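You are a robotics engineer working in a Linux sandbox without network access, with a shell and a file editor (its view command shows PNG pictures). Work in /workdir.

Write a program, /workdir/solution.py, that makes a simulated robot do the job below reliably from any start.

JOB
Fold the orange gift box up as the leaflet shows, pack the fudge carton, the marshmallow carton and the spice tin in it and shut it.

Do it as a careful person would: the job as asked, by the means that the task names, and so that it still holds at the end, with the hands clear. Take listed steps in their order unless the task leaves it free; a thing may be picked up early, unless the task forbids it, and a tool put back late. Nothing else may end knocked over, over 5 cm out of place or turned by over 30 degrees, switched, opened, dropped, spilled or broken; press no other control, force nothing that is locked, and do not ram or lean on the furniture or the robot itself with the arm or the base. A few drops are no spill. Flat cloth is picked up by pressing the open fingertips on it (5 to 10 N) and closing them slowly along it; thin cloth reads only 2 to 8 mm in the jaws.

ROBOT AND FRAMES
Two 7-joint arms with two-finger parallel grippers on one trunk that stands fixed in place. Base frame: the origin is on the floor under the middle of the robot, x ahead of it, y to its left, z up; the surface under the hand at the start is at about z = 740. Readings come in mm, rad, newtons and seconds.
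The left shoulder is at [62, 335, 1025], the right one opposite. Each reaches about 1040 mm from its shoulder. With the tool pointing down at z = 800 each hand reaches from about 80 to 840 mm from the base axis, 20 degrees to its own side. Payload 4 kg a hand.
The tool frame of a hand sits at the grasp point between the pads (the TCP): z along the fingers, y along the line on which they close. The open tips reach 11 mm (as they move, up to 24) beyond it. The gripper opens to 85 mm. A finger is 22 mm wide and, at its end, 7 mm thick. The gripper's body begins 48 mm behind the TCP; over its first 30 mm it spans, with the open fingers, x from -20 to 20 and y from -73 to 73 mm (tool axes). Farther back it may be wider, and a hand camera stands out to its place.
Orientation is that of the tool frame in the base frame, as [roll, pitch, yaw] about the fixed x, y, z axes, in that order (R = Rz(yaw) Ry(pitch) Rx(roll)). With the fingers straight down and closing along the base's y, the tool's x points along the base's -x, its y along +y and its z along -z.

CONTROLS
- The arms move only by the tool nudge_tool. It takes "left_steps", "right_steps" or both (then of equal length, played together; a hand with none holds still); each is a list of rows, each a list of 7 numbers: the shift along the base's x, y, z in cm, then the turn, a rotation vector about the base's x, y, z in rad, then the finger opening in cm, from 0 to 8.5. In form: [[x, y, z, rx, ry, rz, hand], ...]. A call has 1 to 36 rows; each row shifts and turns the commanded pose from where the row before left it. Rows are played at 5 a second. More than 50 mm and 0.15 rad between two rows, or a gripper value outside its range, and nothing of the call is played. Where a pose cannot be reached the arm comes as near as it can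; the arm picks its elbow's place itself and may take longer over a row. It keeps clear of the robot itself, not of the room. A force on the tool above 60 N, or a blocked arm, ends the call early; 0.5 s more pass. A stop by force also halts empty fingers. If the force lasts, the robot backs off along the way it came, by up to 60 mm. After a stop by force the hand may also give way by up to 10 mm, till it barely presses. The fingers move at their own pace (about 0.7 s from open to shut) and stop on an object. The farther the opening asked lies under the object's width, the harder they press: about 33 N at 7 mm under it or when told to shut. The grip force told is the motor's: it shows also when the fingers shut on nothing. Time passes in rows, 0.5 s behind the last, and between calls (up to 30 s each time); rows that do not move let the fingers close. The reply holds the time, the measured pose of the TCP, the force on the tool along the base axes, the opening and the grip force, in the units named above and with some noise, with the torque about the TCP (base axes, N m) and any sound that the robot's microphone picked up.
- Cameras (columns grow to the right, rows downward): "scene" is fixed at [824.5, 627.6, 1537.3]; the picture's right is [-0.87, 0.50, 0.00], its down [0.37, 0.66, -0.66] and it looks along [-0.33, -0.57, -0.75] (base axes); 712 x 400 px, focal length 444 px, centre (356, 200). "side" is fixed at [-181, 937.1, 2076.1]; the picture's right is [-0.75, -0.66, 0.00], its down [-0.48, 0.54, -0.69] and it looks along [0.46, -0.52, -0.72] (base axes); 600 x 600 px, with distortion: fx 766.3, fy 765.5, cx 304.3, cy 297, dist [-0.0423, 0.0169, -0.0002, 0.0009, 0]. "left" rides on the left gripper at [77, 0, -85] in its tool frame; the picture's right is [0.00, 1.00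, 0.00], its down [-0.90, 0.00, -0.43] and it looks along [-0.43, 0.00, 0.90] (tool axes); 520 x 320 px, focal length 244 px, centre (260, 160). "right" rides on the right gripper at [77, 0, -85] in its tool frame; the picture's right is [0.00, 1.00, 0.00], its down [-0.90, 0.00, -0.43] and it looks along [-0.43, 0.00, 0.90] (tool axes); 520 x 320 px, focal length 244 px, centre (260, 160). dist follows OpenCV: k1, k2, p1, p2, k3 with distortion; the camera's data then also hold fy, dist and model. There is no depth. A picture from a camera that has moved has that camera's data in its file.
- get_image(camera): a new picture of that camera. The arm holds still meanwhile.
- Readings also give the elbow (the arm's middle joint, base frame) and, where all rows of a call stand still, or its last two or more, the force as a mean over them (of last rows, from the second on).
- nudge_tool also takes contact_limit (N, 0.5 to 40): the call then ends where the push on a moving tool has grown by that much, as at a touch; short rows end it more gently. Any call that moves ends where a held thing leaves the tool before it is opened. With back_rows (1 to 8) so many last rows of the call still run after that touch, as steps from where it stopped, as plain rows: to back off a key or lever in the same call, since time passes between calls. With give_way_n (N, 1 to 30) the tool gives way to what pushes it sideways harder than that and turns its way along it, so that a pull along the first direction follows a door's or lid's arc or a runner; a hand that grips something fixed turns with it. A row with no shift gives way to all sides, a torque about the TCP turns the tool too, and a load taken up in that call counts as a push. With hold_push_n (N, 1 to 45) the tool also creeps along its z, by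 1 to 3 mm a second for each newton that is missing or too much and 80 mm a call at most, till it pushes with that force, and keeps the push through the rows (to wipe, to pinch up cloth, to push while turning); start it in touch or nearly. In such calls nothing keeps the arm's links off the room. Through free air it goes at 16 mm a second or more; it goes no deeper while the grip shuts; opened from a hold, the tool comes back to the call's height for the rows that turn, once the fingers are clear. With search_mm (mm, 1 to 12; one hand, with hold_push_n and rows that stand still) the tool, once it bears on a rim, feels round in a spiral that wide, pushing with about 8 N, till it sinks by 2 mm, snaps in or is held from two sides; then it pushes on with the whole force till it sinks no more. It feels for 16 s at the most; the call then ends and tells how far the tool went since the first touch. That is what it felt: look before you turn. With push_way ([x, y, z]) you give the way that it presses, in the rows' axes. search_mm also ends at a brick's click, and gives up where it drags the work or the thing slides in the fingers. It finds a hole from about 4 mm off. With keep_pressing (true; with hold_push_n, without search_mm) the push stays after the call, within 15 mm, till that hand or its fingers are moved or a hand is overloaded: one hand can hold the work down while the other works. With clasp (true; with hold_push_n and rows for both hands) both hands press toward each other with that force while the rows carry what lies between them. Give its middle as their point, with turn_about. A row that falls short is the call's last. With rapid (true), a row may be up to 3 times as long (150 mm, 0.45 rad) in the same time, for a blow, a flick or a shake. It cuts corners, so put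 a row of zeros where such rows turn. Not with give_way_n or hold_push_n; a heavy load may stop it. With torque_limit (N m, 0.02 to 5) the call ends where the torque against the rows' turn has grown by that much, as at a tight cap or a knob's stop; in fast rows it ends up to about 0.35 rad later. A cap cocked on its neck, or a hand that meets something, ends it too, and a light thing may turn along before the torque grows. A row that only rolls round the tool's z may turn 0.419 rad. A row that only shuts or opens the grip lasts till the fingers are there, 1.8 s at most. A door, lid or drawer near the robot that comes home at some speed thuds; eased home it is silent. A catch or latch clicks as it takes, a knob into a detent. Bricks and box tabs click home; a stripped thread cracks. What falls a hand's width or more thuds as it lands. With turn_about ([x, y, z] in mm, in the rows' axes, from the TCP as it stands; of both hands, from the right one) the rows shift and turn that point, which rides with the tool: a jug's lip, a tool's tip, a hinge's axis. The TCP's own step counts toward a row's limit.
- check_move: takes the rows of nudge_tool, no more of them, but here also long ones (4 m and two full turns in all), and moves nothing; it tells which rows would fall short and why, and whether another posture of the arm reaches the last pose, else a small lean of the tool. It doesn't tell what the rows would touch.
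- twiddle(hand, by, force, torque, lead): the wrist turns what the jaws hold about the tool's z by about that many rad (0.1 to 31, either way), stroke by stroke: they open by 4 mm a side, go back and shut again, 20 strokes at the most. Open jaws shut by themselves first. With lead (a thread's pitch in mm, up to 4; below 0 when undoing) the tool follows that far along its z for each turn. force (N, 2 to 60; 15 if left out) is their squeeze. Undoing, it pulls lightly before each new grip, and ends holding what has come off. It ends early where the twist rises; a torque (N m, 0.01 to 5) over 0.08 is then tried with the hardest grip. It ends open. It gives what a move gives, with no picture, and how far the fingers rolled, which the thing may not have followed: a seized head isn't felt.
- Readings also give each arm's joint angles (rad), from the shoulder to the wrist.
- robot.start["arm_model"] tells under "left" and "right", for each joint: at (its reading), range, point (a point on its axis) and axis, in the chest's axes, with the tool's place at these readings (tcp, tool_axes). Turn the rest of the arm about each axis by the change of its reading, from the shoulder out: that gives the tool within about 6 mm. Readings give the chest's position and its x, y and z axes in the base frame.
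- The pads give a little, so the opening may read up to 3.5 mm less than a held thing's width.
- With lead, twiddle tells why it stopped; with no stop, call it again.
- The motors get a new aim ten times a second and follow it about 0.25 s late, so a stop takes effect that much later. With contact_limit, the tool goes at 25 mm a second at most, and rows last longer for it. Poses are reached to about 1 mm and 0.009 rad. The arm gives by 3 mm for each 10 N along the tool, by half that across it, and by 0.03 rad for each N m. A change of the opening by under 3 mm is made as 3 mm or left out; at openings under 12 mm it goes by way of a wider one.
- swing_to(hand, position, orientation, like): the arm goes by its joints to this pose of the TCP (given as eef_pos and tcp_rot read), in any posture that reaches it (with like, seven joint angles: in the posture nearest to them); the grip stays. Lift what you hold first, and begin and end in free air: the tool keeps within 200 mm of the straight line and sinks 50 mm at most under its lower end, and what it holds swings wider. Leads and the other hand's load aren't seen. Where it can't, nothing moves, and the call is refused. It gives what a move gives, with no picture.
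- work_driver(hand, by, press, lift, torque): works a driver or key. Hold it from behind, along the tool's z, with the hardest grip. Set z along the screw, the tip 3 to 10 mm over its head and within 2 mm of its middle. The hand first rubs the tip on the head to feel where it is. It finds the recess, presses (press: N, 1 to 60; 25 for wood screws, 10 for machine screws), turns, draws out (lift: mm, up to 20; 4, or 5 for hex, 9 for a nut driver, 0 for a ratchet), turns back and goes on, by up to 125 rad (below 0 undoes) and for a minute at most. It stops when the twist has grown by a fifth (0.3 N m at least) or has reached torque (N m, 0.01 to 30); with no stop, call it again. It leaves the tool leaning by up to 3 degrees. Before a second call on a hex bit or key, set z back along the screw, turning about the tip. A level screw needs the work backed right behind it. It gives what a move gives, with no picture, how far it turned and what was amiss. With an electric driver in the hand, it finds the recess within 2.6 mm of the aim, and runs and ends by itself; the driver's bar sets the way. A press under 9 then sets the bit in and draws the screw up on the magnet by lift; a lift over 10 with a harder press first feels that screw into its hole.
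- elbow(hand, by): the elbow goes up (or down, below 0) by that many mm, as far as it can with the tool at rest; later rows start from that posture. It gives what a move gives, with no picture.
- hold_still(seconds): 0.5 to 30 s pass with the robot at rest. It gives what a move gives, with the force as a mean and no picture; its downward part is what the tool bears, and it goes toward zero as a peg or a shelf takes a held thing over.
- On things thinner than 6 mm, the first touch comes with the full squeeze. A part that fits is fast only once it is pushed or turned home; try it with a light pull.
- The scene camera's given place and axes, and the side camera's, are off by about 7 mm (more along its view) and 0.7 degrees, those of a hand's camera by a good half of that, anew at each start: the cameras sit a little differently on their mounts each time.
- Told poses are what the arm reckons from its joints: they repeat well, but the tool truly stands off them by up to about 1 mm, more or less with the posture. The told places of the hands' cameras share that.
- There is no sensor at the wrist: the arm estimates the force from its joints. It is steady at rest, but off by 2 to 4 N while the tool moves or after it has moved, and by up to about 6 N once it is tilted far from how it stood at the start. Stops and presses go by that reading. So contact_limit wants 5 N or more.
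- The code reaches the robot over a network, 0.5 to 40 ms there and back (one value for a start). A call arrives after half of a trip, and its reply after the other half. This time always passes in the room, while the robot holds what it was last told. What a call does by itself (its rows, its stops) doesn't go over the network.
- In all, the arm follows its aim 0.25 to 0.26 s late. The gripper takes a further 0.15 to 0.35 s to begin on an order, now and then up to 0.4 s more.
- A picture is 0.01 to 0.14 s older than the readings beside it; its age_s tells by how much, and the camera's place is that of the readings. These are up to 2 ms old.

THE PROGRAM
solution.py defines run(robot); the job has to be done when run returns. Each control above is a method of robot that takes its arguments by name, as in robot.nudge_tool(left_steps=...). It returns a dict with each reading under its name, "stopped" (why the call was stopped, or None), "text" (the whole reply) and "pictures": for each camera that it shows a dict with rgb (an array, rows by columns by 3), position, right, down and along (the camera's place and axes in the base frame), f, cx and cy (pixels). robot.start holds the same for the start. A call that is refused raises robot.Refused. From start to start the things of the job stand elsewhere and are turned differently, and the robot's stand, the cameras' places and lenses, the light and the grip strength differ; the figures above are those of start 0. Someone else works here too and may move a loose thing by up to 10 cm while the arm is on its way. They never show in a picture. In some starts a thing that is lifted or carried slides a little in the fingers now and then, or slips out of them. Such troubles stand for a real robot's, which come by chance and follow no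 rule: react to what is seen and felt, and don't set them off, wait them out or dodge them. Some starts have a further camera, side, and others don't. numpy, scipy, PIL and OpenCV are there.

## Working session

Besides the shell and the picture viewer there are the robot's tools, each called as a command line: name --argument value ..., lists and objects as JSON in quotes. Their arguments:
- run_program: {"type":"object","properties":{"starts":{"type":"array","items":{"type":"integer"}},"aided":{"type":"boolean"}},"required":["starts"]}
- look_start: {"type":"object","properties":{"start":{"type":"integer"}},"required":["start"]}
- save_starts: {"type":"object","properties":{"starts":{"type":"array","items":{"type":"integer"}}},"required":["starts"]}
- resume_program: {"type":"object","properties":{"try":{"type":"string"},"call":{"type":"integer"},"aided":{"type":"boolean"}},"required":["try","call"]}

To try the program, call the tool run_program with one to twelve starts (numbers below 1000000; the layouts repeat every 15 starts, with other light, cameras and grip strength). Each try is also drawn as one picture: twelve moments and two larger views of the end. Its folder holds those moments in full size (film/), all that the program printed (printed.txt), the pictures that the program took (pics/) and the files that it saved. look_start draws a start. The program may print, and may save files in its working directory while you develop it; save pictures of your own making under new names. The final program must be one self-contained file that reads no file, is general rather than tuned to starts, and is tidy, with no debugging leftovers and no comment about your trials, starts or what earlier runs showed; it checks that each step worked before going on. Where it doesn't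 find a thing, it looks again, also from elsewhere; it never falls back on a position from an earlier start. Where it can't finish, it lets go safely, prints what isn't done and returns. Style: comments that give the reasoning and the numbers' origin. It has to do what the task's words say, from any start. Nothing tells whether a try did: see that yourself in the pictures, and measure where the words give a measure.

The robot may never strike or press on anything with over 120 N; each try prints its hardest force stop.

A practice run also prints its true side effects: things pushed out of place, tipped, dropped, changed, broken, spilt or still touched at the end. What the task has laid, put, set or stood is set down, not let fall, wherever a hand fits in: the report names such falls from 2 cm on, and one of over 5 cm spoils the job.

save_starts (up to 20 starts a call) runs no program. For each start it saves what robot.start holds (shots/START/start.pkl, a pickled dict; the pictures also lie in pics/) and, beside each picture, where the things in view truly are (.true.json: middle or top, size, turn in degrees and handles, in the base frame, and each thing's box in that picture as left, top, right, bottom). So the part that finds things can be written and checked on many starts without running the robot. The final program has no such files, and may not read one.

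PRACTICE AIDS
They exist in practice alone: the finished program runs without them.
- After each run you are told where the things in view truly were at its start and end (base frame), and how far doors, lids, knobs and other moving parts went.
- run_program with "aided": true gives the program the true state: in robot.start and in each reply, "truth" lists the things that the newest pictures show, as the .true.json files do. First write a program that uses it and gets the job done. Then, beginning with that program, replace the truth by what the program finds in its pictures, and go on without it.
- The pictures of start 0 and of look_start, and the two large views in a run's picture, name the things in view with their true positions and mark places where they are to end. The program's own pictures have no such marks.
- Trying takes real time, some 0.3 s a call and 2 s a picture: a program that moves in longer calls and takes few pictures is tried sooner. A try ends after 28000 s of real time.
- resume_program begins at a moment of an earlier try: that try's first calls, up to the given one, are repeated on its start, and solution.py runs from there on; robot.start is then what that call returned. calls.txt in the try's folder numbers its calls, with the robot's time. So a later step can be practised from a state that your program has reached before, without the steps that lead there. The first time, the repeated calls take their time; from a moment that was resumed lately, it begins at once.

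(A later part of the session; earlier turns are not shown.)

run_program --starts '[60,62,65,66,69,71,73,74]' --aided true

```text
start 60: the program ran to its end; ended at 824 s after 388 calls; force stops 0; side effects: none; picture: runs/052_start60/film.png
truly, at the start (base frame, mm): orange gift box middle [525.0, 51.0, 741.0], turned -100.0 degrees; fudge carton middle [605.0, 407.0, 755.0], turned 167.0 degrees; orange gift box inside top [529.0, 50.0, 743.0], turned -100.0 degrees; marshmallow carton middle [453.0, 354.0, 756.0], turned -24.0 degrees; spice tin middle [722.0, -229.0, 756.0], turned -171.0 degrees; orange gift box right front ear middle [415.0, -53.0, 741.0], turned to -0.0 degrees (shut 90.0, open 0.0); orange gift box right outer wall middle [502.0, -74.0, 741.0], turned to 0.0 degrees (shut 90.0, open 0.0); orange gift box right wall top middle [496.0, -106.0, 741.0], turned to 0.0 degrees (shut 90.0, open 0.0); orange gift box right inner wall middle [490.0, -137.0, 741.0], turned to 0.0 degrees (shut 90.0, open 0.0); orange gift box right back ear middle [591.0, -85.0, 741.0], turned to 0.0 degrees (shut 90.0, open 0.0); orange gift box front wall middle [436.0, 67.0, 741.0], turned to 0.0 degrees (shut 90.0, open 0.0); orange gift box left inner wall middle [559.0, 240.0, 741.0], turned to 0.0 degrees (shut 90.0, open 0.0); orange gift box back wall middle [614.0, 35.0, 741.0], turned to -0.0 degrees (shut 90.0, open 0.0); orange gift box left wall top middle [553.0, 208.0, 741.0], turned to 0.0 degrees (shut 90.0, open 0.0); orange gift box left front ear middle [459.0, 187.0, 741.0], turned to -0.0 degrees (shut 90.0, open 0.0); orange gift box right lid wing middle [683.0, -88.0, 741.0], turned to 0.0 degrees (shut 90.0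, open 0.0)
truly, at the end (base frame, mm): orange gift box middle [512.0, -7.0, 741.0], turned -96.0 degrees; fudge carton middle [517.0, 46.0, 758.0], turned -6.0 degrees; orange gift box inside top [516.0, -8.0, 743.0], turned -96.0 degrees; marshmallow carton middle [508.0, -6.0, 759.0], turned 174.0 degrees; spice tin middle [494.0, -61.0, 759.0], turned -131.0 degrees; orange gift box right wall top middle [501.0, -102.0, 800.0], turned to 83.4 degrees (shut 90.0, open 0.0); orange gift box left wall top middle [522.0, 87.0, 799.0], turned to 94.2 degrees (shut 90.0, open 0.0); orange gift box right lid wing middle [502.0, -94.0, 776.0], turned to 89.0 degrees (shut 90.0, open 0.0); orange gift box right outer wall middle [501.0, -105.0, 771.0], turned to 89.6 degrees (shut 90.0, open 0.0); orange gift box left lid wing middle [521.0, 80.0, 776.0], turned to 88.0 degrees (shut 90.0, open 0.0); orange gift box left outer wall middle [523.0, 91.0, 771.0], turned to 89.6 degrees (shut 90.0, open 0.0); orange gift box right back ear middle [535.0, -106.0, 769.0], turned to 89.6 degrees (shut 90.0, open 0.0); orange gift box right inner wall middle [502.0, -98.0, 772.0], turned to 95.9 degrees (shut 90.0, open 0.0); orange gift box left inner wall middle [522.0, 84.0, 770.0], turned to 85.9 degrees (shut 90.0, open 0.0); orange gift box left front ear middle [488.0, 91.0, 770.0], turned to 89.5 degrees (shut 90.0, open 0.0); orange gift box left back ear middle [556.0, 84.0, 769.0], turned to 89.6 degrees (shut 90.0, open 0.0)
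truly, parts that move: orange gift box right front ear turns from 90 (shut) to 0 (open) degrees: -0 at the start, -0 to 159.1 on the way, 89.5 at the end; orange gift box right outer wall turns from 90 (shut) to 0 (open) degrees: 0 at the start, 0 to 93.3 on the way, 89.6 at the end; orange gift box right wall top turns from 90 (shut) to 0 (open) degrees: 0 at the start, 0 to 99.2 on the way, 83.4 at the end; orange gift box right inner wall turns from 90 (shut) to 0 (open) degrees: 0 at the start, 0 to 109.2 on the way, 95.9 at the end; orange gift box right back ear turns from 90 (shut) to 0 (open) degrees: 0 at the start, -0.1 to 159.5 on the way, 89.6 at the end; orange gift box front wall turns from 90 (shut) to 0 (open) degrees: 0 at the start, 0 to 133.3 on the way, 89.1 at the end; orange gift box left inner wall turns from 90 (shut) to 0 (open) degrees: 0 at the start, 0 to 109.5 on the way, 85.9 at the end; orange gift box back wall turns from 90 (shut) to 0 (open) degrees: -0 at the start, -0.8 to 134.1 on the way, 89.2 at the end
STEP 18 END #388 t=823.90 real=1206

start 62: the program ran to its end; ended at 936 s after 443 calls; force stops 0; side effects: none; picture: runs/052_start62/film.png
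truly, at the start (base frame, mm): orange gift box middle [548.0, 72.0, 741.0], turned 58.0 degrees; fudge carton middle [694.0, 333.0, 755.0], turned -10.0 degrees; orange gift box inside top [545.0, 74.0, 743.0], turned 58.0 degrees; marshmallow carton middle [534.0, 276.0, 756.0], turned -150.0 degrees; spice tin middle [602.0, -184.0, 756.0], turned 125.0 degrees; orange gift box left front ear middle [559.0, -79.0, 741.0], turned to -0.0 degrees (shut 90.0, open 0.0); orange gift box right lid wing middle [453.0, 260.0, 741.0], turned to 0.0 degrees (shut 90.0, open 0.0); orange gift box left wall top middle [463.0, -63.0, 741.0], turned to 0.0 degrees (shut 90.0, open 0.0); orange gift box left inner wall middle [446.0, -90.0, 741.0], turned to 0.0 degrees (shut 90.0, open 0.0); orange gift box left outer wall middle [480.0, -36.0, 741.0], turned to 0.0 degrees (shut 90.0, open 0.0); orange gift box right back ear middle [538.0, 223.0, 741.0], turned to 0.0 degrees (shut 90.0, open 0.0); orange gift box front wall middle [625.0, 24.0, 741.0], turned to 0.0 degrees (shut 90.0, open 0.0); orange gift box left back ear middle [408.0, 16.0, 741.0], turned to 0.0 degrees (shut 90.0, open 0.0); orange gift box right inner wall middle [650.0, 234.0, 741.0], turned to 0.0 degrees (shut 90.0, open 0.0); orange gift box right wall top middle [633.0, 208.0, 741.0], turned to 0.0 degrees (shut 90.0, open 0.0); orange gift box lid middle [396.0, 168.0, 741.0], turned to -0.0 degrees (shut 90.0, open 0.0)
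truly, at the end (base frame, mm): orange gift box middle [519.0, 2.0, 741.0], turned -92.0 degrees; fudge carton middle [523.0, 53.0, 758.0], turned 178.0 degrees; orange gift box inside top [523.0, 2.0, 743.0], turned -92.0 degrees; marshmallow carton middle [515.0, 2.0, 759.0], turned -2.0 degrees; spice tin middle [505.0, -45.0, 759.0], turned 172.0 degrees; orange gift box right wall top middle [516.0, -93.0, 800.0], turned to 90.4 degrees (shut 90.0, open 0.0); orange gift box left wall top middle [522.0, 98.0, 800.0], turned to 85.9 degrees (shut 90.0, open 0.0); orange gift box right lid wing middle [516.0, -85.0, 776.0], turned to 88.9 degrees (shut 90.0, open 0.0); orange gift box left lid wing middle [521.0, 90.0, 776.0], turned to 89.0 degrees (shut 90.0, open 0.0); orange gift box right outer wall middle [516.0, -96.0, 771.0], turned to 89.5 degrees (shut 90.0, open 0.0); orange gift box left outer wall middle [522.0, 101.0, 771.0], turned to 89.5 degrees (shut 90.0, open 0.0); orange gift box left inner wall middle [522.0, 94.0, 771.0], turned to 93.4 degrees (shut 90.0, open 0.0); orange gift box right inner wall middle [516.0, -89.0, 771.0], turned to 88.9 degrees (shut 90.0, open 0.0); orange gift box right back ear middle [550.0, -94.0, 769.0], turned to 89.6 degrees (shut 90.0, open 0.0); orange gift box left front ear middle [487.0, 99.0, 770.0], turned to 89.5 degrees (shut 90.0, open 0.0); orange gift box right front ear middle [482.0, -92.0, 770.0], turned to 89.5 degrees (shut 90.0, open 0.0)
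truly, parts that move: orange gift box left front ear turns from 90 (shut) to 0 (open) degrees: -0 at the start, -0 to 162.5 on the way, 89.5 at the end; orange gift box right lid wing turns from 90 (shut) to 0 (open) degrees: 0 at the start, -0.7 to 150.6 on the way, 88.9 at the end; orange gift box left wall top turns from 90 (shut) to 0 (open) degrees: 0 at the start, 0 to 90 on the way, 85.9 at the end; orange gift box left inner wall turns from 90 (shut) to 0 (open) degrees: 0 at the start, 0 to 113.3 on the way, 93.4 at the end; orange gift box left outer wall turns from 90 (shut) to 0 (open) degrees: 0 at the start, 0 to 93.4 on the way, 89.5 at the end; orange gift box right back ear turns from 90 (shut) to 0 (open) degrees: 0 at the start, -0.3 to 159.7 on the way, 89.6 at the end; orange gift box front wall turns from 90 (shut) to 0 (open) degrees: 0 at the start, 0 to 131.3 on the way, 89.2 at the end; orange gift box left back ear turns from 90 (shut) to 0 (open) degrees: 0 at the start, -0.7 to 152.7 on the way, 89.6 at the end
move the things to be packed aside: the load has slipped from the fingers
move the things to be packed aside: not done yet
STEP 18 END #443 t=936.30 real=1388

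start 65: the program ran to its end; ended at 865 s after 411 calls; force stops 0; side effects: none; picture: runs/052_start65/film.png
truly, at the start (base frame, mm): orange gift box middle [591.0, -35.0, 741.0], turned 128.0 degrees; fudge carton middle [722.0, 240.0, 755.0], turned 146.0 degrees; orange gift box inside top [587.0, -38.0, 743.0], turned 128.0 degrees; marshmallow carton middle [610.0, 344.0, 756.0], turned -61.0 degrees; spice tin middle [704.0, -400.0, 756.0], turned -47.0 degrees; orange gift box lid middle [450.0, -146.0, 741.0], turned to -0.0 degrees (shut 90.0, open 0.0); orange gift box tuck flap middle [383.0, -199.0, 741.0], turned to -0.0 degrees (shut 90.0, open 0.0); orange gift box back wall middle [519.0, -91.0, 741.0], turned to -0.0 degrees (shut 90.0, open 0.0); orange gift box right lid wing middle [382.0, -62.0, 741.0], turned to 0.0 degrees (shut 90.0, open 0.0); orange gift box left lid wing middle [516.0, -232.0, 741.0], turned to 0.0 degrees (shut 90.0, open 0.0); orange gift box right inner wall middle [472.0, 115.0, 741.0], turned to 0.0 degrees (shut 90.0, open 0.0); orange gift box right back ear middle [445.0, 6.0, 741.0], turned to 0.0 degrees (shut 90.0, open 0.0); orange gift box left back ear middle [596.0, -186.0, 741.0], turned to 0.0 degrees (shut 90.0, open 0.0); orange gift box right wall top middle [491.0, 90.0, 741.0], turned to 0.0 degrees (shut 90.0, open 0.0); orange gift box right front ear middle [585.0, 116.0, 741.0], turned to -0.0 degrees (shut 90.0, open 0.0); orange gift box right outer wall middle [512.0, 65.0, 741.0], turned to 0.0 degrees (shut 90.0, open 0.0)
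truly, at the end (base frame, mm): orange gift box middle [509.0, -5.0, 741.0], turned -96.0 degrees; fudge carton middle [517.0, 45.0, 758.0], turned -6.0 degrees; orange gift box inside top [513.0, -5.0, 743.0], turned -96.0 degrees; marshmallow carton middle [505.0, -7.0, 759.0], turned 174.0 degrees; spice tin middle [493.0, -54.0, 759.0], turned -7.0 degrees; orange gift box left wall top middle [519.0, 90.0, 800.0], turned to 88.0 degrees (shut 90.0, open 0.0); orange gift box right wall top middle [500.0, -100.0, 799.0], turned to 90.8 degrees (shut 90.0, open 0.0); orange gift box left lid wing middle [518.0, 83.0, 776.0], turned to 87.8 degrees (shut 90.0, open 0.0); orange gift box left outer wall middle [519.0, 93.0, 771.0], turned to 89.6 degrees (shut 90.0, open 0.0); orange gift box right lid wing middle [500.0, -92.0, 776.0], turned to 88.9 degrees (shut 90.0, open 0.0); orange gift box right outer wall middle [499.0, -103.0, 771.0], turned to 89.5 degrees (shut 90.0, open 0.0); orange gift box left inner wall middle [518.0, 87.0, 771.0], turned to 92.4 degrees (shut 90.0, open 0.0); orange gift box right back ear middle [533.0, -103.0, 769.0], turned to 89.6 degrees (shut 90.0, open 0.0); orange gift box left front ear middle [484.0, 93.0, 770.0], turned to 89.5 degrees (shut 90.0, open 0.0); orange gift box right inner wall middle [500.0, -96.0, 771.0], turned to 88.4 degrees (shut 90.0, open 0.0); orange gift box left back ear middle [552.0, 86.0, 769.0], turned to 89.6 degrees (shut 90.0, open 0.0)
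truly, parts that move: orange gift box lid turns from 90 (shut) to 0 (open) degrees: -0 at the start, -5.8 to 90.9 on the way, 90.9 at the end; orange gift box tuck flap turns from 90 (shut) to 0 (open) degrees: -0 at the start, -1 to 125.4 on the way, 88.6 at the end; orange gift box back wall turns from 90 (shut) to 0 (open) degrees: -0 at the start, -1 to 133.9 on the way, 89.2 at the end; orange gift box right lid wing turns from 90 (shut) to 0 (open) degrees: 0 at the start, -1.3 to 156.1 on the way, 88.9 at the end; orange gift box left lid wing turns from 90 (shut) to 0 (open) degrees: 0 at the start, -1.8 to 153.3 on the way, 87.8 at the end; orange gift box right inner wall turns from 90 (shut) to 0 (open) degrees: 0 at the start, 0 to 109.2 on the way, 88.4 at the end; orange gift box right back ear turns from 90 (shut) to 0 (open) degrees: 0 at the start, -0.1 to 157.8 on the way, 89.6 at the end; orange gift box left back ear turns from 90 (shut) to 0 (open) degrees: 0 at the start, -0.6 to 153.5 on the way, 89.6 at the end
STEP 18 END #411 t=865.00 real=1299

start 66: the program ran to its end; ended at 839 s after 400 calls; force stops 0; side effects: none; picture: runs/052_start66/film.png
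truly, at the start (base frame, mm): orange gift box middle [610.0, 6.0, 741.0], turned -92.0 degrees; fudge carton middle [821.0, 184.0, 755.0], turned -10.0 degrees; orange gift box inside top [614.0, 6.0, 743.0], turned -92.0 degrees; marshmallow carton middle [567.0, 359.0, 756.0], turned -35.0 degrees; spice tin middle [783.0, -246.0, 756.0], turned -118.0 degrees; orange gift box right front ear middle [516.0, -113.0, 741.0], turned to -0.0 degrees (shut 90.0, open 0.0); orange gift box right inner wall middle [602.0, -186.0, 741.0], turned to 0.0 degrees (shut 90.0, open 0.0); orange gift box right wall top middle [604.0, -154.0, 741.0], turned to 0.0 degrees (shut 90.0, open 0.0); orange gift box left front ear middle [526.0, 132.0, 741.0], turned to -0.0 degrees (shut 90.0, open 0.0); orange gift box right outer wall middle [605.0, -122.0, 741.0], turned to 0.0 degrees (shut 90.0, open 0.0); orange gift box left inner wall middle [618.0, 197.0, 741.0], turned to 0.0 degrees (shut 90.0, open 0.0); orange gift box left wall top middle [617.0, 166.0, 741.0], turned to 0.0 degrees (shut 90.0, open 0.0); orange gift box left outer wall middle [616.0, 133.0, 741.0], turned to 0.0 degrees (shut 90.0, open 0.0); orange gift box front wall middle [520.0, 10.0, 741.0], turned to 0.0 degrees (shut 90.0, open 0.0); orange gift box right back ear middle [694.0, -120.0, 741.0], turned to 0.0 degrees (shut 90.0, open 0.0); orange gift box left back ear middle [704.0, 124.0, 741.0], turned to 0.0 degrees (shut 90.0, open 0.0)
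truly, at the end (base frame, mm): orange gift box middle [549.0, -7.0, 741.0], turned -97.0 degrees; fudge carton middle [558.0, 42.0, 758.0], turned 173.0 degrees; orange gift box inside top [553.0, -8.0, 743.0], turned -97.0 degrees; marshmallow carton middle [545.0, -9.0, 759.0], turned 173.0 degrees; spice tin middle [531.0, -59.0, 759.0], turned -79.0 degrees; orange gift box right wall top middle [538.0, -102.0, 800.0], turned to 89.4 degrees (shut 90.0, open 0.0); orange gift box left wall top middle [560.0, 87.0, 800.0], turned to 86.8 degrees (shut 90.0, open 0.0); orange gift box right lid wing middle [538.0, -94.0, 776.0], turned to 88.9 degrees (shut 90.0, open 0.0); orange gift box right outer wall middle [537.0, -105.0, 771.0], turned to 89.5 degrees (shut 90.0, open 0.0); orange gift box right back ear middle [571.0, -106.0, 769.0], turned to 89.6 degrees (shut 90.0, open 0.0); orange gift box left lid wing middle [559.0, 80.0, 776.0], turned to 88.3 degrees (shut 90.0, open 0.0); orange gift box right inner wall middle [538.0, -98.0, 771.0], turned to 89.8 degrees (shut 90.0, open 0.0); orange gift box left outer wall middle [561.0, 91.0, 771.0], turned to 89.6 degrees (shut 90.0, open 0.0); orange gift box left inner wall middle [560.0, 84.0, 771.0], turned to 93.1 degrees (shut 90.0, open 0.0); orange gift box left front ear middle [526.0, 91.0, 770.0], turned to 89.5 degrees (shut 90.0, open 0.0); orange gift box left back ear middle [594.0, 83.0, 769.0], turned to 89.6 degrees (shut 90.0, open 0.0)
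truly, parts that move: orange gift box right front ear turns from 90 (shut) to 0 (open) degrees: -0 at the start, -0 to 159.4 on the way, 89.5 at the end; orange gift box right inner wall turns from 90 (shut) to 0 (open) degrees: 0 at the start, 0 to 108.2 on the way, 89.8 at the end; orange gift box right wall top turns from 90 (shut) to 0 (open) degrees: 0 at the start, 0 to 98.3 on the way, 89.4 at the end; orange gift box left front ear turns from 90 (shut) to 0 (open) degrees: -0 at the start, -0 to 165.7 on the way, 89.5 at the end; orange gift box right outer wall turns from 90 (shut) to 0 (open) degrees: 0 at the start, 0 to 92.4 on the way, 89.5 at the end; orange gift box left inner wall turns from 90 (shut) to 0 (open) degrees: 0 at the start, 0 to 111 on the way, 93.1 at the end; orange gift box left wall top turns from 90 (shut) to 0 (open) degrees: 0 at the start, 0 to 87.2 on the way, 86.8 at the end; orange gift box left outer wall turns from 90 (shut) to 0 (open) degrees: 0 at the start, 0 to 94 on the way, 89.6 at the end
STEP 18 END #400 t=839.10 real=1240

start 69: the program ran to its end; ended at 816 s after 394 calls; force stops 0; side effects: none; picture: runs/052_start69/film.png
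truly, at the start (base frame, mm): orange gift box middle [539.0, -79.0, 741.0], turned 4.0 degrees; fudge carton middle [489.0, 394.0, 755.0], turned 74.0 degrees; orange gift box inside top [538.0, -75.0, 743.0], turned 4.0 degrees; marshmallow carton middle [579.0, 284.0, 756.0], turned -153.0 degrees; spice tin middle [660.0, -229.0, 756.0], turned 155.0 degrees; orange gift box front wall middle [544.0, -169.0, 741.0], turned to 0.0 degrees (shut 90.0, open 0.0); orange gift box left front ear middle [422.0, -176.0, 741.0], turned to -0.0 degrees (shut 90.0, open 0.0); orange gift box left outer wall middle [411.0, -87.0, 741.0], turned to -0.0 degrees (shut 90.0, open 0.0); orange gift box right front ear middle [666.0, -160.0, 741.0], turned to -0.0 degrees (shut 90.0, open 0.0); orange gift box left wall top middle [379.0, -89.0, 741.0], turned to 0.0 degrees (shut 90.0, open 0.0); orange gift box right outer wall middle [666.0, -71.0, 741.0], turned to 0.0 degrees (shut 90.0, open 0.0); orange gift box back wall middle [533.0, 11.0, 741.0], turned to -0.0 degrees (shut 90.0, open 0.0); orange gift box left inner wall middle [347.0, -91.0, 741.0], turned to 0.0 degrees (shut 90.0, open 0.0); orange gift box left back ear middle [411.0, 2.0, 741.0], turned to 0.0 degrees (shut 90.0, open 0.0); orange gift box right wall top middle [698.0, -69.0, 741.0], turned to 0.0 degrees (shut 90.0, open 0.0); orange gift box left lid wing middle [419.0, 95.0, 741.0], turned to 0.0 degrees (shut 90.0, open 0.0)
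truly, at the end (base frame, mm): orange gift box middle [513.0, -6.0, 741.0], turned -93.0 degrees; fudge carton middle [514.0, 44.0, 758.0], turned -4.0 degrees; orange gift box inside top [517.0, -6.0, 743.0], turned -93.0 degrees; marshmallow carton middle [507.0, -8.0, 759.0], turned -4.0 degrees; spice tin middle [499.0, -57.0, 759.0], turned -162.0 degrees; orange gift box right wall top middle [508.0, -101.0, 799.0], turned to 90.8 degrees (shut 90.0, open 0.0); orange gift box left wall top middle [519.0, 89.0, 800.0], turned to 90.3 degrees (shut 90.0, open 0.0); orange gift box right lid wing middle [508.0, -93.0, 776.0], turned to 88.9 degrees (shut 90.0, open 0.0); orange gift box right outer wall middle [507.0, -104.0, 771.0], turned to 89.5 degrees (shut 90.0, open 0.0); orange gift box left lid wing middle [518.0, 81.0, 776.0], turned to 88.9 degrees (shut 90.0, open 0.0); orange gift box right inner wall middle [508.0, -97.0, 771.0], turned to 88.5 degrees (shut 90.0, open 0.0); orange gift box left outer wall middle [519.0, 92.0, 771.0], turned to 89.5 degrees (shut 90.0, open 0.0); orange gift box right back ear middle [541.0, -103.0, 769.0], turned to 89.6 degrees (shut 90.0, open 0.0); orange gift box left inner wall middle [519.0, 85.0, 771.0], turned to 89.0 degrees (shut 90.0, open 0.0); orange gift box left front ear middle [484.0, 91.0, 770.0], turned to 89.5 degrees (shut 90.0, open 0.0); orange gift box right front ear middle [473.0, -99.0, 770.0], turned to 89.5 degrees (shut 90.0, open 0.0)
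truly, parts that move: orange gift box front wall turns from 90 (shut) to 0 (open) degrees: 0 at the start, 0 to 134 on the way, 89.2 at the end; orange gift box left front ear turns from 90 (shut) to 0 (open) degrees: -0 at the start, -0 to 161.9 on the way, 89.5 at the end; orange gift box left outer wall turns from 90 (shut) to 0 (open) degrees: -0 at the start, -0 to 93.4 on the way, 89.5 at the end; orange gift box right front ear turns from 90 (shut) to 0 (open) degrees: -0 at the start, -0.1 to 158.8 on the way, 89.5 at the end; orange gift box left wall top turns from 90 (shut) to 0 (open) degrees: 0 at the start, 0 to 98.9 on the way, 90.3 at the end; orange gift box right outer wall turns from 90 (shut) to 0 (open) degrees: 0 at the start, 0 to 93.8 on the way, 89.5 at the end; orange gift box back wall turns from 90 (shut) to 0 (open) degrees: -0 at the start, -1 to 134.2 on the way, 89.2 at the end; orange gift box left inner wall turns from 90 (shut) to 0 (open) degrees: 0 at the start, 0 to 109.8 on the way, 89 at the end
STEP 18 END #394 t=815.30 real=1215

start 71: the program ran to its end; ended at 846 s after 391 calls; force stops 0; side effects: none; picture: runs/052_start71/film.png
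truly, at the start (base frame, mm): orange gift box middle [478.0, 140.0, 741.0], turned -56.0 degrees; fudge carton middle [639.0, 458.0, 755.0], turned -141.0 degrees; orange gift box inside top [482.0, 142.0, 743.0], turned -56.0 degrees; marshmallow carton middle [521.0, 419.0, 756.0], turned 60.0 degrees; spice tin middle [546.0, -171.0, 756.0], turned -143.0 degrees; orange gift box front wall middle [404.0, 89.0, 741.0], turned to 0.0 degrees (shut 90.0, open 0.0); orange gift box right front ear middle [473.0, -11.0, 741.0], turned to -0.0 degrees (shut 90.0, open 0.0); orange gift box left lid wing middle [567.0, 331.0, 741.0], turned to 0.0 degrees (shut 90.0, open 0.0); orange gift box right outer wall middle [550.0, 34.0, 741.0], turned to 0.0 degrees (shut 90.0, open 0.0); orange gift box right wall top middle [568.0, 8.0, 741.0], turned to 0.0 degrees (shut 90.0, open 0.0); orange gift box left back ear middle [484.0, 291.0, 741.0], turned to 0.0 degrees (shut 90.0, open 0.0); orange gift box left front ear middle [336.0, 191.0, 741.0], turned to -0.0 degrees (shut 90.0, open 0.0); orange gift box right inner wall middle [586.0, -19.0, 741.0], turned to 0.0 degrees (shut 90.0, open 0.0); orange gift box left inner wall middle [371.0, 299.0, 741.0], turned to 0.0 degrees (shut 90.0, open 0.0); orange gift box left wall top middle [389.0, 272.0, 741.0], turned to 0.0 degrees (shut 90.0, open 0.0); orange gift box left outer wall middle [407.0, 246.0, 741.0], turned to 0.0 degrees (shut 90.0, open 0.0)
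truly, at the end (base frame, mm): orange gift box middle [508.0, -5.0, 741.0], turned -95.0 degrees; fudge carton middle [508.0, 44.0, 758.0], turned -6.0 degrees; orange gift box inside top [512.0, -5.0, 743.0], turned -95.0 degrees; marshmallow carton middle [504.0, -8.0, 759.0], turned -6.0 degrees; spice tin middle [490.0, -54.0, 759.0], turned -101.0 degrees; orange gift box right wall top middle [499.0, -100.0, 800.0], turned to 82.1 degrees (shut 90.0, open 0.0); orange gift box left wall top middle [517.0, 90.0, 799.0], turned to 94.2 degrees (shut 90.0, open 0.0); orange gift box right lid wing middle [499.0, -92.0, 776.0], turned to 89.0 degrees (shut 90.0, open 0.0); orange gift box right outer wall middle [498.0, -103.0, 771.0], turned to 89.6 degrees (shut 90.0, open 0.0); orange gift box right inner wall middle [499.0, -96.0, 772.0], turned to 97.2 degrees (shut 90.0, open 0.0); orange gift box left lid wing middle [516.0, 83.0, 776.0], turned to 87.9 degrees (shut 90.0, open 0.0); orange gift box right back ear middle [532.0, -103.0, 769.0], turned to 89.6 degrees (shut 90.0, open 0.0); orange gift box left outer wall middle [517.0, 93.0, 771.0], turned to 89.6 degrees (shut 90.0, open 0.0); orange gift box left inner wall middle [516.0, 87.0, 770.0], turned to 86.0 degrees (shut 90.0, open 0.0); orange gift box left front ear middle [482.0, 93.0, 770.0], turned to 89.5 degrees (shut 90.0, open 0.0); orange gift box right front ear middle [464.0, -96.0, 770.0], turned to 89.5 degrees (shut 90.0, open 0.0)
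truly, parts that move: orange gift box front wall turns from 90 (shut) to 0 (open) degrees: 0 at the start, 0 to 133.6 on the way, 89.2 at the end; orange gift box right front ear turns from 90 (shut) to 0 (open) degrees: -0 at the start, -0 to 158 on the way, 89.5 at the end; orange gift box left lid wing turns from 90 (shut) to 0 (open) degrees: 0 at the start, -1.2 to 148.3 on the way, 87.9 at the end; orange gift box right outer wall turns from 90 (shut) to 0 (open) degrees: 0 at the start, 0 to 93.3 on the way, 89.6 at the end; orange gift box right wall top turns from 90 (shut) to 0 (open) degrees: 0 at the start, 0 to 99.4 on the way, 82.1 at the end; orange gift box left back ear turns from 90 (shut) to 0 (open) degrees: 0 at the start, -0.7 to 151.2 on the way, 89.6 at the end; orange gift box left front ear turns from 90 (shut) to 0 (open) degrees: -0 at the start, -0 to 161.5 on the way, 89.5 at the end; orange gift box right inner wall turns from 90 (shut) to 0 (open) degrees: 0 at the start, 0 to 109.5 on the way, 97.2 at the end
STEP 18 END #391 t=846.20 real=1242

start 73: the program ran to its end; ended at 837 s after 396 calls; force stops 0; side effects: none; picture: runs/052_start73/film.png
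truly, at the start (base frame, mm): orange gift box middle [554.0, 93.0, 741.0], turned 148.0 degrees; fudge carton middle [652.0, 405.0, 755.0], turned -155.0 degrees; orange gift box inside top [552.0, 89.0, 743.0], turned 148.0 degrees; marshmallow carton middle [490.0, 419.0, 756.0], turned 177.0 degrees; spice tin middle [621.0, -218.0, 756.0], turned 74.0 degrees; orange gift box right front ear middle [499.0, 234.0, 741.0], turned to -0.0 degrees (shut 90.0, open 0.0); orange gift box tuck flap middle [412.0, -131.0, 741.0], turned to 0.0 degrees (shut 90.0, open 0.0); orange gift box lid middle [458.0, -59.0, 741.0], turned to -0.0 degrees (shut 90.0, open 0.0); orange gift box left lid wing middle [549.0, -118.0, 741.0], turned to 0.0 degrees (shut 90.0, open 0.0); orange gift box right lid wing middle [366.0, -2.0, 741.0], turned to 0.0 degrees (shut 90.0, open 0.0); orange gift box back wall middle [506.0, 16.0, 741.0], turned to -0.0 degrees (shut 90.0, open 0.0); orange gift box front wall middle [603.0, 169.0, 741.0], turned to 0.0 degrees (shut 90.0, open 0.0); orange gift box left back ear middle [610.0, -48.0, 741.0], turned to 0.0 degrees (shut 90.0, open 0.0); orange gift box right wall top middle [420.0, 179.0, 741.0], turned to 0.0 degrees (shut 90.0, open 0.0); orange gift box right inner wall middle [393.0, 196.0, 741.0], turned to 0.0 degrees (shut 90.0, open 0.0); orange gift box right back ear middle [403.0, 83.0, 741.0], turned to 0.0 degrees (shut 90.0, open 0.0)
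truly, at the end (base frame, mm): orange gift box middle [513.0, -2.0, 741.0], turned -94.0 degrees; fudge carton middle [513.0, 52.0, 758.0], turned -4.0 degrees; orange gift box inside top [517.0, -2.0, 743.0], turned -94.0 degrees; marshmallow carton middle [505.0, -1.0, 759.0], turned -4.0 degrees; spice tin middle [497.0, -51.0, 759.0], turned 116.0 degrees; orange gift box right wall top middle [506.0, -97.0, 800.0], turned to 83.5 degrees (shut 90.0, open 0.0); orange gift box left wall top middle [519.0, 93.0, 799.0], turned to 91.1 degrees (shut 90.0, open 0.0); orange gift box right lid wing middle [506.0, -89.0, 776.0], turned to 88.9 degrees (shut 90.0, open 0.0); orange gift box right outer wall middle [506.0, -100.0, 771.0], turned to 89.6 degrees (shut 90.0, open 0.0); orange gift box left lid wing middle [518.0, 85.0, 776.0], turned to 87.9 degrees (shut 90.0, open 0.0); orange gift box right inner wall middle [507.0, -93.0, 772.0], turned to 95.8 degrees (shut 90.0, open 0.0); orange gift box left outer wall middle [519.0, 96.0, 771.0], turned to 89.6 degrees (shut 90.0, open 0.0); orange gift box right back ear middle [540.0, -99.0, 769.0], turned to 89.6 degrees (shut 90.0, open 0.0); orange gift box left inner wall middle [519.0, 89.0, 771.0], turned to 89.1 degrees (shut 90.0, open 0.0); orange gift box left front ear middle [485.0, 95.0, 770.0], turned to 89.5 degrees (shut 90.0, open 0.0); orange gift box right front ear middle [472.0, -95.0, 770.0], turned to 89.5 degrees (shut 90.0, open 0.0)
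truly, parts that move: orange gift box right front ear turns from 90 (shut) to 0 (open) degrees: -0 at the start, -0 to 159.4 on the way, 89.5 at the end; orange gift box tuck flap turns from 90 (shut) to 0 (open) degrees: 0 at the start, -1.1 to 120.6 on the way, 89.1 at the end; orange gift box lid turns from 90 (shut) to 0 (open) degrees: -0 at the start, -4.7 to 90.5 on the way, 90.5 at the end; orange gift box left lid wing turns from 90 (shut) to 0 (open) degrees: 0 at the start, -0.1 to 147.5 on the way, 87.9 at the end; orange gift box right lid wing turns from 90 (shut) to 0 (open) degrees: 0 at the start, -0.7 to 147.4 on the way, 88.9 at the end; orange gift box back wall turns from 90 (shut) to 0 (open) degrees: -0 at the start, -0.8 to 133.8 on the way, 89.2 at the end; orange gift box front wall turns from 90 (shut) to 0 (open) degrees: 0 at the start, 0 to 132.1 on the way, 89.1 at the end; orange gift box left back ear turns from 90 (shut) to 0 (open) degrees: 0 at the start, -1 to 150.7 on the way, 89.6 at the end
STEP 18 END #396 t=836.50 real=1205

start 74: the program ran to its end; ended at 902 s after 431 calls; force stops 0; side effects: none; picture: runs/052_start74/film.png
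truly, at the start (base frame, mm): orange gift box middle [566.0, -18.0, 741.0], turned 76.0 degrees; fudge carton middle [610.0, 347.0, 755.0], turned -101.0 degrees; orange gift box inside top [562.0, -17.0, 743.0], turned 76.0 degrees; marshmallow carton middle [487.0, 409.0, 756.0], turned 47.0 degrees; spice tin middle [755.0, -315.0, 756.0], turned -165.0 degrees; orange gift box left wall top middle [527.0, -173.0, 741.0], turned to 0.0 degrees (shut 90.0, open 0.0); orange gift box left inner wall middle [520.0, -204.0, 741.0], turned to 0.0 degrees (shut 90.0, open 0.0); orange gift box left outer wall middle [535.0, -141.0, 741.0], turned to 0.0 degrees (shut 90.0, open 0.0); orange gift box left back ear middle [450.0, -115.0, 741.0], turned to 0.0 degrees (shut 90.0, open 0.0); orange gift box left front ear middle [623.0, -158.0, 741.0], turned to -0.0 degrees (shut 90.0, open 0.0); orange gift box right back ear middle [509.0, 123.0, 741.0], turned to 0.0 degrees (shut 90.0, open 0.0); orange gift box right lid wing middle [416.0, 131.0, 741.0], turned to 0.0 degrees (shut 90.0, open 0.0); orange gift box right inner wall middle [612.0, 169.0, 741.0], turned to 0.0 degrees (shut 90.0, open 0.0); orange gift box right wall top middle [604.0, 138.0, 741.0], turned to 0.0 degrees (shut 90.0, open 0.0); orange gift box left lid wing middle [364.0, -79.0, 741.0], turned to 0.0 degrees (shut 90.0, open 0.0); orange gift box right outer wall middle [597.0, 106.0, 741.0], turned to 0.0 degrees (shut 90.0, open 0.0)
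truly, at the end (base frame, mm): orange gift box middle [516.0, -5.0, 741.0], turned -90.0 degrees; fudge carton middle [516.0, 43.0, 758.0], turned 180.0 degrees; orange gift box inside top [520.0, -5.0, 743.0], turned -90.0 degrees; marshmallow carton middle [511.0, -10.0, 759.0], turned 180.0 degrees; spice tin middle [504.0, -58.0, 759.0], turned -120.0 degrees; orange gift box right wall top middle [515.0, -100.0, 800.0], turned to 85.0 degrees (shut 90.0, open 0.0); orange gift box left wall top middle [516.0, 90.0, 800.0], turned to 82.9 degrees (shut 90.0, open 0.0); orange gift box right lid wing middle [515.0, -92.0, 776.0], turned to 88.9 degrees (shut 90.0, open 0.0); orange gift box left lid wing middle [516.0, 83.0, 776.0], turned to 88.9 degrees (shut 90.0, open 0.0); orange gift box right outer wall middle [515.0, -103.0, 771.0], turned to 89.5 degrees (shut 90.0, open 0.0); orange gift box left outer wall middle [516.0, 94.0, 771.0], turned to 89.6 degrees (shut 90.0, open 0.0); orange gift box left inner wall middle [516.0, 87.0, 772.0], turned to 96.4 degrees (shut 90.0, open 0.0); orange gift box right inner wall middle [515.0, -96.0, 772.0], turned to 94.3 degrees (shut 90.0, open 0.0); orange gift box left front ear middle [482.0, 90.0, 770.0], turned to 89.7 degrees (shut 90.0, open 0.0); orange gift box right back ear middle [549.0, -100.0, 769.0], turned to 89.6 degrees (shut 90.0, open 0.0); orange gift box right front ear middle [481.0, -100.0, 770.0], turned to 89.5 degrees (shut 90.0, open 0.0)
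truly, parts that move: orange gift box left wall top turns from 90 (shut) to 0 (open) degrees: 0 at the start, 0 to 86.9 on the way, 82.9 at the end; orange gift box left inner wall turns from 90 (shut) to 0 (open) degrees: 0 at the start, 0 to 110.9 on the way, 96.4 at the end; orange gift box left outer wall turns from 90 (shut) to 0 (open) degrees: 0 at the start, 0 to 95.8 on the way, 89.6 at the end; orange gift box left back ear turns from 90 (shut) to 0 (open) degrees: 0 at the start, -0.5 to 158.3 on the way, 89.6 at the end; orange gift box left front ear turns from 90 (shut) to 0 (open) degrees: -0 at the start, -0 to 163.7 on the way, 89.7 at the end; orange gift box right back ear turns from 90 (shut) to 0 (open) degrees: 0 at the start, -0.2 to 158 on the way, 89.6 at the end; orange gift box right lid wing turns from 90 (shut) to 0 (open) degrees: 0 at the start, -1.5 to 150.1 on the way, 88.9 at the end; orange gift box right inner wall turns from 90 (shut) to 0 (open) degrees: 0 at the start, 0 to 109.3 on the way, 94.3 at the end
pack the marshmallow carton: the load has slipped from the fingers
pack the marshmallow carton: not done yet
STEP 18 END #431 t=902.30 real=1322
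```

```bash
cd /workdir; cp -r src dev/src_052; for s in 60 62 65 66 69 71 73 74; do echo "== $s"; grep -E "TEXT|force|not done|REFUSED" runs/052_start$s/log.txt | grep -v "heard.*click" | cut -c1-200 | head -30; done
```

```text
== 60
  #19 set_down:822 TEXT ["stopped in row 8 (left hand): the force on the tool changed by as much as was asked; the commanded pose now lies on the row's line, as far along as the tool got"]
  #29 set_down:822 TEXT ["stopped in row 8 (right hand): the force on the tool changed by as much as was asked; the commanded pose now lies on the row's line, as far along as the tool got"]
  #78 lift_back:1140 TEXT ['stopped in row 6 (right hand): the held thing left the tool; the commanded pose is now the measured one']
  #206 lift_off:1091 TEXT ['stopped in row 3 (right hand): the held thing left the tool; the commanded pose is now the measured one']
  #212 force {1: 39, -1: 3}
  #213 force {1: 36, -1: 1}
  #241 inner_wall:1252 TEXT ['stopped in row 14 (right hand): the held thing left the tool; the commanded pose is now the measured one']
  #250 force {1: 1, -1: 34}
  #286 set_down:822 TEXT ["stopped in row 6 (left hand): the force on the tool changed by as much as was asked; the commanded pose now lies on the row's line, as far along as the tool got"]
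  #305 set_down:822 TEXT ["stopped in row 3 (left hand): the force on the tool changed by as much as was asked; the commanded pose now lies on the row's line, as far along as the tool got"]
  #325 set_down:822 TEXT ["stopped in row 6 (right hand): the force on the tool changed by as much as was asked; the commanded pose now lies on the row's line, as far along as the tool got"]
== 62
  #23 set_down:822 TEXT ["stopped in row 8 (left hand): the force on the tool changed by as much as was asked; the commanded pose now lies on the row's line, as far along as the tool got"]
  #33 set_down:822 TEXT ["stopped in row 8 (left hand): the force on the tool changed by as much as was asked; the commanded pose now lies on the row's line, as far along as the tool got"]
  #42 put:829 TEXT ['stopped in row 5 (right hand): the held thing left the tool; the commanded pose is now the measured one']
move the things to be packed aside: not done yet
  #59 set_down:822 TEXT ["stopped in row 8 (right hand): the force on the tool changed by as much as was asked; the commanded pose now lies on the row's line, as far along as the tool got"]
  #130 lift_back:1140 TEXT ['stopped in row 5 (right hand): the held thing left the tool; the commanded pose is now the measured one']
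  #233 force {1: 3, -1: 37}
  #234 force {1: 6, -1: 39}
  #235 force {1: 5, -1: 37}
  #236 force {1: 3, -1: 36}
  #261 lift_off:1091 TEXT ['stopped in row 3 (right hand): the held thing left the tool; the commanded pose is now the measured one']
  #267 force {1: 38, -1: 3}
  #268 force {1: 35, -1: 1}
  #304 force {1: 5, -1: 44}
  #305 force {1: 1, -1: 38}
  #340 set_down:822 TEXT ["stopped in row 6 (left hand): the force on the tool changed by as much as was asked; the commanded pose now lies on the row's line, as far along as the tool got"]
  #359 set_down:822 TEXT ["stopped in row 3 (left hand): the force on the tool changed by as much as was asked; the commanded pose now lies on the row's line, as far along as the tool got"]
  #378 set_down:822 TEXT ["stopped in row 6 (right hand): the force on the tool changed by as much as was asked; the commanded pose now lies on the row's line, as far along as the tool got"]
== 65
  #19 set_down:822 TEXT ["stopped in row 8 (left hand): the force on the tool changed by as much as was asked; the commanded pose now lies on the row's line, as far along as the tool got"]
  #29 set_down:822 TEXT ["stopped in row 8 (left hand): the force on the tool changed by as much as was asked; the commanded pose now lies on the row's line, as far along as the tool got"]
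  #99 lift_back:1140 TEXT ['stopped in row 5 (right hand): the held thing left the tool; the commanded pose is now the measured one']
  #230 lift_off:1091 TEXT ['stopped in row 3 (right hand): the held thing left the tool; the commanded pose is now the measured one']
  #236 force {1: 33, -1: 4}
  #272 force {1: 3, -1: 47}
  #273 force {1: 2, -1: 44}
  #309 set_down:822 TEXT ["stopped in row 6 (left hand): the force on the tool changed by as much as was asked; the commanded pose now lies on the row's line, as far along as the tool got"]
  #328 set_down:822 TEXT ["stopped in row 3 (left hand): the force on the tool changed by as much as was asked; the commanded pose now lies on the row's line, as far along as the tool got"]
  #347 set_down:822 TEXT ["stopped in row 6 (right hand): the force on the tool changed by as much as was asked; the commanded pose now lies on the row's line, as far along as the tool got"]
== 66
  #21 set_down:822 TEXT ["stopped in row 8 (left hand): the force on the tool changed by as much as was asked; the commanded pose now lies on the row's line, as far along as the tool got"]
  #31 set_down:822 TEXT ["stopped in row 8 (left hand): the force on the tool changed by as much as was asked; the commanded pose now lies on the row's line, as far along as the tool got"]
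  #41 set_down:822 TEXT ["stopped in row 8 (right hand): the force on the tool changed by as much as was asked; the commanded pose now lies on the row's line, as far along as the tool got"]
  #84 lift_back:1135 TEXT ['stopped in row 4 (right hand): the held thing left the tool; the commanded pose is now the measured one']
  #90 lift_back:1140 TEXT ['stopped in row 6 (right hand): the held thing left the tool; the commanded pose is now the measured one']
  #218 inner_wall:1252 TEXT ['stopped in row 14 (left hand): the held thing left the tool; the commanded pose is now the measured one']
  #226 force {1: 34, -1: 4}
  #254 inner_wall:1252 TEXT ['stopped in row 14 (right hand): the held thing left the tool; the commanded pose is now the measured one']
  #263 force {1: 2, -1: 34}
  #299 set_down:822 TEXT ["stopped in row 6 (left hand): the force on the tool changed by as much as was asked; the commanded pose now lies on the row's line, as far along as the tool got"]
  #318 set_down:822 TEXT ["stopped in row 4 (left hand): the force on the tool changed by as much as was asked; the commanded pose now lies on the row's line, as far along as the tool got"]
== 69
  #19 set_down:822 TEXT ["stopped in row 8 (left hand): the force on the tool changed by as much as was asked; the commanded pose now lies on the row's line, as far along as the tool got"]
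  #29 set_down:822 TEXT ["stopped in row 8 (right hand): the force on the tool changed by as much as was asked; the commanded pose now lies on the row's line, as far along as the tool got"]
  #80 lift_back:1140 TEXT ['stopped in row 6 (right hand): the held thing left the tool; the commanded pose is now the measured one']
  #210 lift_off:1091 TEXT ['stopped in row 3 (right hand): the held thing left the tool; the commanded pose is now the measured one']
  #216 force {1: 37, -1: 4}
  #217 force {1: 36, -1: 2}
  #245 inner_wall:1252 TEXT ['stopped in row 14 (right hand): the held thing left the tool; the commanded pose is now the measured one']
  #254 force {1: 2, -1: 43}
  #255 force {1: 1, -1: 40}
  #291 set_down:822 TEXT ["stopped in row 4 (left hand): the force on the tool changed by as much as was asked; the commanded pose now lies on the row's line, as far along as the tool got"]
  #310 set_down:822 TEXT ["stopped in row 3 (left hand): the force on the tool changed by as much as was asked; the commanded pose now lies on the row's line, as far along as the tool got"]
  #329 set_down:822 TEXT ["stopped in row 6 (right hand): the force on the tool changed by as much as was asked; the commanded pose now lies on the row's line, as far along as the tool got"]
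== 71
  #19 set_down:822 TEXT ["stopped in row 8 (left hand): the force on the tool changed by as much as was asked; the commanded pose now lies on the row's line, as far along as the tool got"]
  #29 set_down:822 TEXT ["stopped in row 8 (right hand): the force on the tool changed by as much as was asked; the commanded pose now lies on the row's line, as far along as the tool got"]
  #78 lift_back:1140 TEXT ['stopped in row 6 (right hand): the held thing left the tool; the commanded pose is now the measured one']
  #182 force {1: 3, -1: 33}
  #183 force {1: 2, -1: 33}
  #184 force {1: 2, -1: 33}
  #211 lift_off:1091 TEXT ['stopped in row 3 (right hand): the held thing left the tool; the commanded pose is now the measured one']
  #217 force {1: 38, -1: 3}
  #218 force {1: 37, -1: 2}
  #253 force {1: 5, -1: 41}
  #289 set_down:822 TEXT ["stopped in row 6 (left hand): the force on the tool changed by as much as was asked; the commanded pose now lies on the row's line, as far along as the tool got"]
  #308 set_down:822 TEXT ["stopped in row 4 (left hand): the force on the tool changed by as much as was asked; the commanded pose now lies on the row's line, as far along as the tool got"]
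  #327 set_down:822 TEXT ["stopped in row 6 (right hand): the force on the tool changed by as much as was asked; the commanded pose now lies on the row's line, as far along as the tool got"]
== 73
  #19 set_down:822 TEXT ["stopped in row 8 (right hand): the force on the tool changed by as much as was asked; the commanded pose now lies on the row's line, as far along as the tool got"]
  #80 lift_back:1140 TEXT ['stopped in row 5 (right hand): the held thing left the tool; the commanded pose is now the measured one']
  #185 force {1: 2, -1: 34}
  #186 force {1: 2, -1: 33}
  #187 force {1: 3, -1: 34}
  #188 force {1: 3, -1: 33}
  #212 inner_wall:1252 TEXT ['stopped in row 14 (left hand): the held thing left the tool; the commanded pose is now the measured one']
  #214 lift_off:1091 TEXT ['stopped in row 3 (right hand): the held thing left the tool; the commanded pose is now the measured one']
  #220 force {1: 36, -1: 3}
  #221 force {1: 34, -1: 3}
  #222 force {1: 34, -1: 3}
  #258 force {1: 5, -1: 40}
  #294 set_down:822 TEXT ["stopped in row 6 (left hand): the force on the tool changed by as much as was asked; the commanded pose now lies on the row's line, as far along as the tool got"]
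  #313 set_down:822 TEXT ["stopped in row 3 (left hand): the force on the tool changed by as much as was asked; the commanded pose now lies on the row's line, as far along as the tool got"]
  #333 set_down:822 TEXT ["stopped in row 6 (right hand): the force on the tool changed by as much as was asked; the commanded pose now lies on the row's line, as far along as the tool got"]
== 74
  #23 set_down:822 TEXT ["stopped in row 8 (left hand): the force on the tool changed by as much as was asked; the commanded pose now lies on the row's line, as far along as the tool got"]
  #33 set_down:822 TEXT ["stopped in row 8 (right hand): the force on the tool changed by as much as was asked; the commanded pose now lies on the row's line, as far along as the tool got"]
  #104 lift_back:1140 TEXT ['stopped in row 5 (right hand): the held thing left the tool; the commanded pose is now the measured one']
  #206 force {1: 2, -1: 36}
  #207 force {1: 3, -1: 35}
  #208 force {1: 3, -1: 35}
  #209 force {1: 1, -1: 35}
  #234 lift_off:1091 TEXT ['stopped in row 3 (right hand): the held thing left the tool; the commanded pose is now the measured one']
  #240 force {1: 35, -1: 2}
  #277 force {1: 4, -1: 39}
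  #313 set_down:822 TEXT ["stopped in row 6 (left hand): the force on the tool changed by as much as was asked; the commanded pose now lies on the row's line, as far along as the tool got"]
  #326 pack:894 TEXT ['stopped in row 10 (left hand): the held thing left the tool; the commanded pose is now the measured one']
pack the marshmallow carton: not done yet
  #348 set_down:822 TEXT ["stopped in row 3 (left hand): the force on the tool changed by as much as was asked; the commanded pose now lies on the row's line, as far along as the tool got"]
  #368 set_down:822 TEXT ["stopped in row 6 (right hand): the force on the tool changed by as much as was asked; the commanded pose now lies on the row's line, as far along as the tool got"]
```

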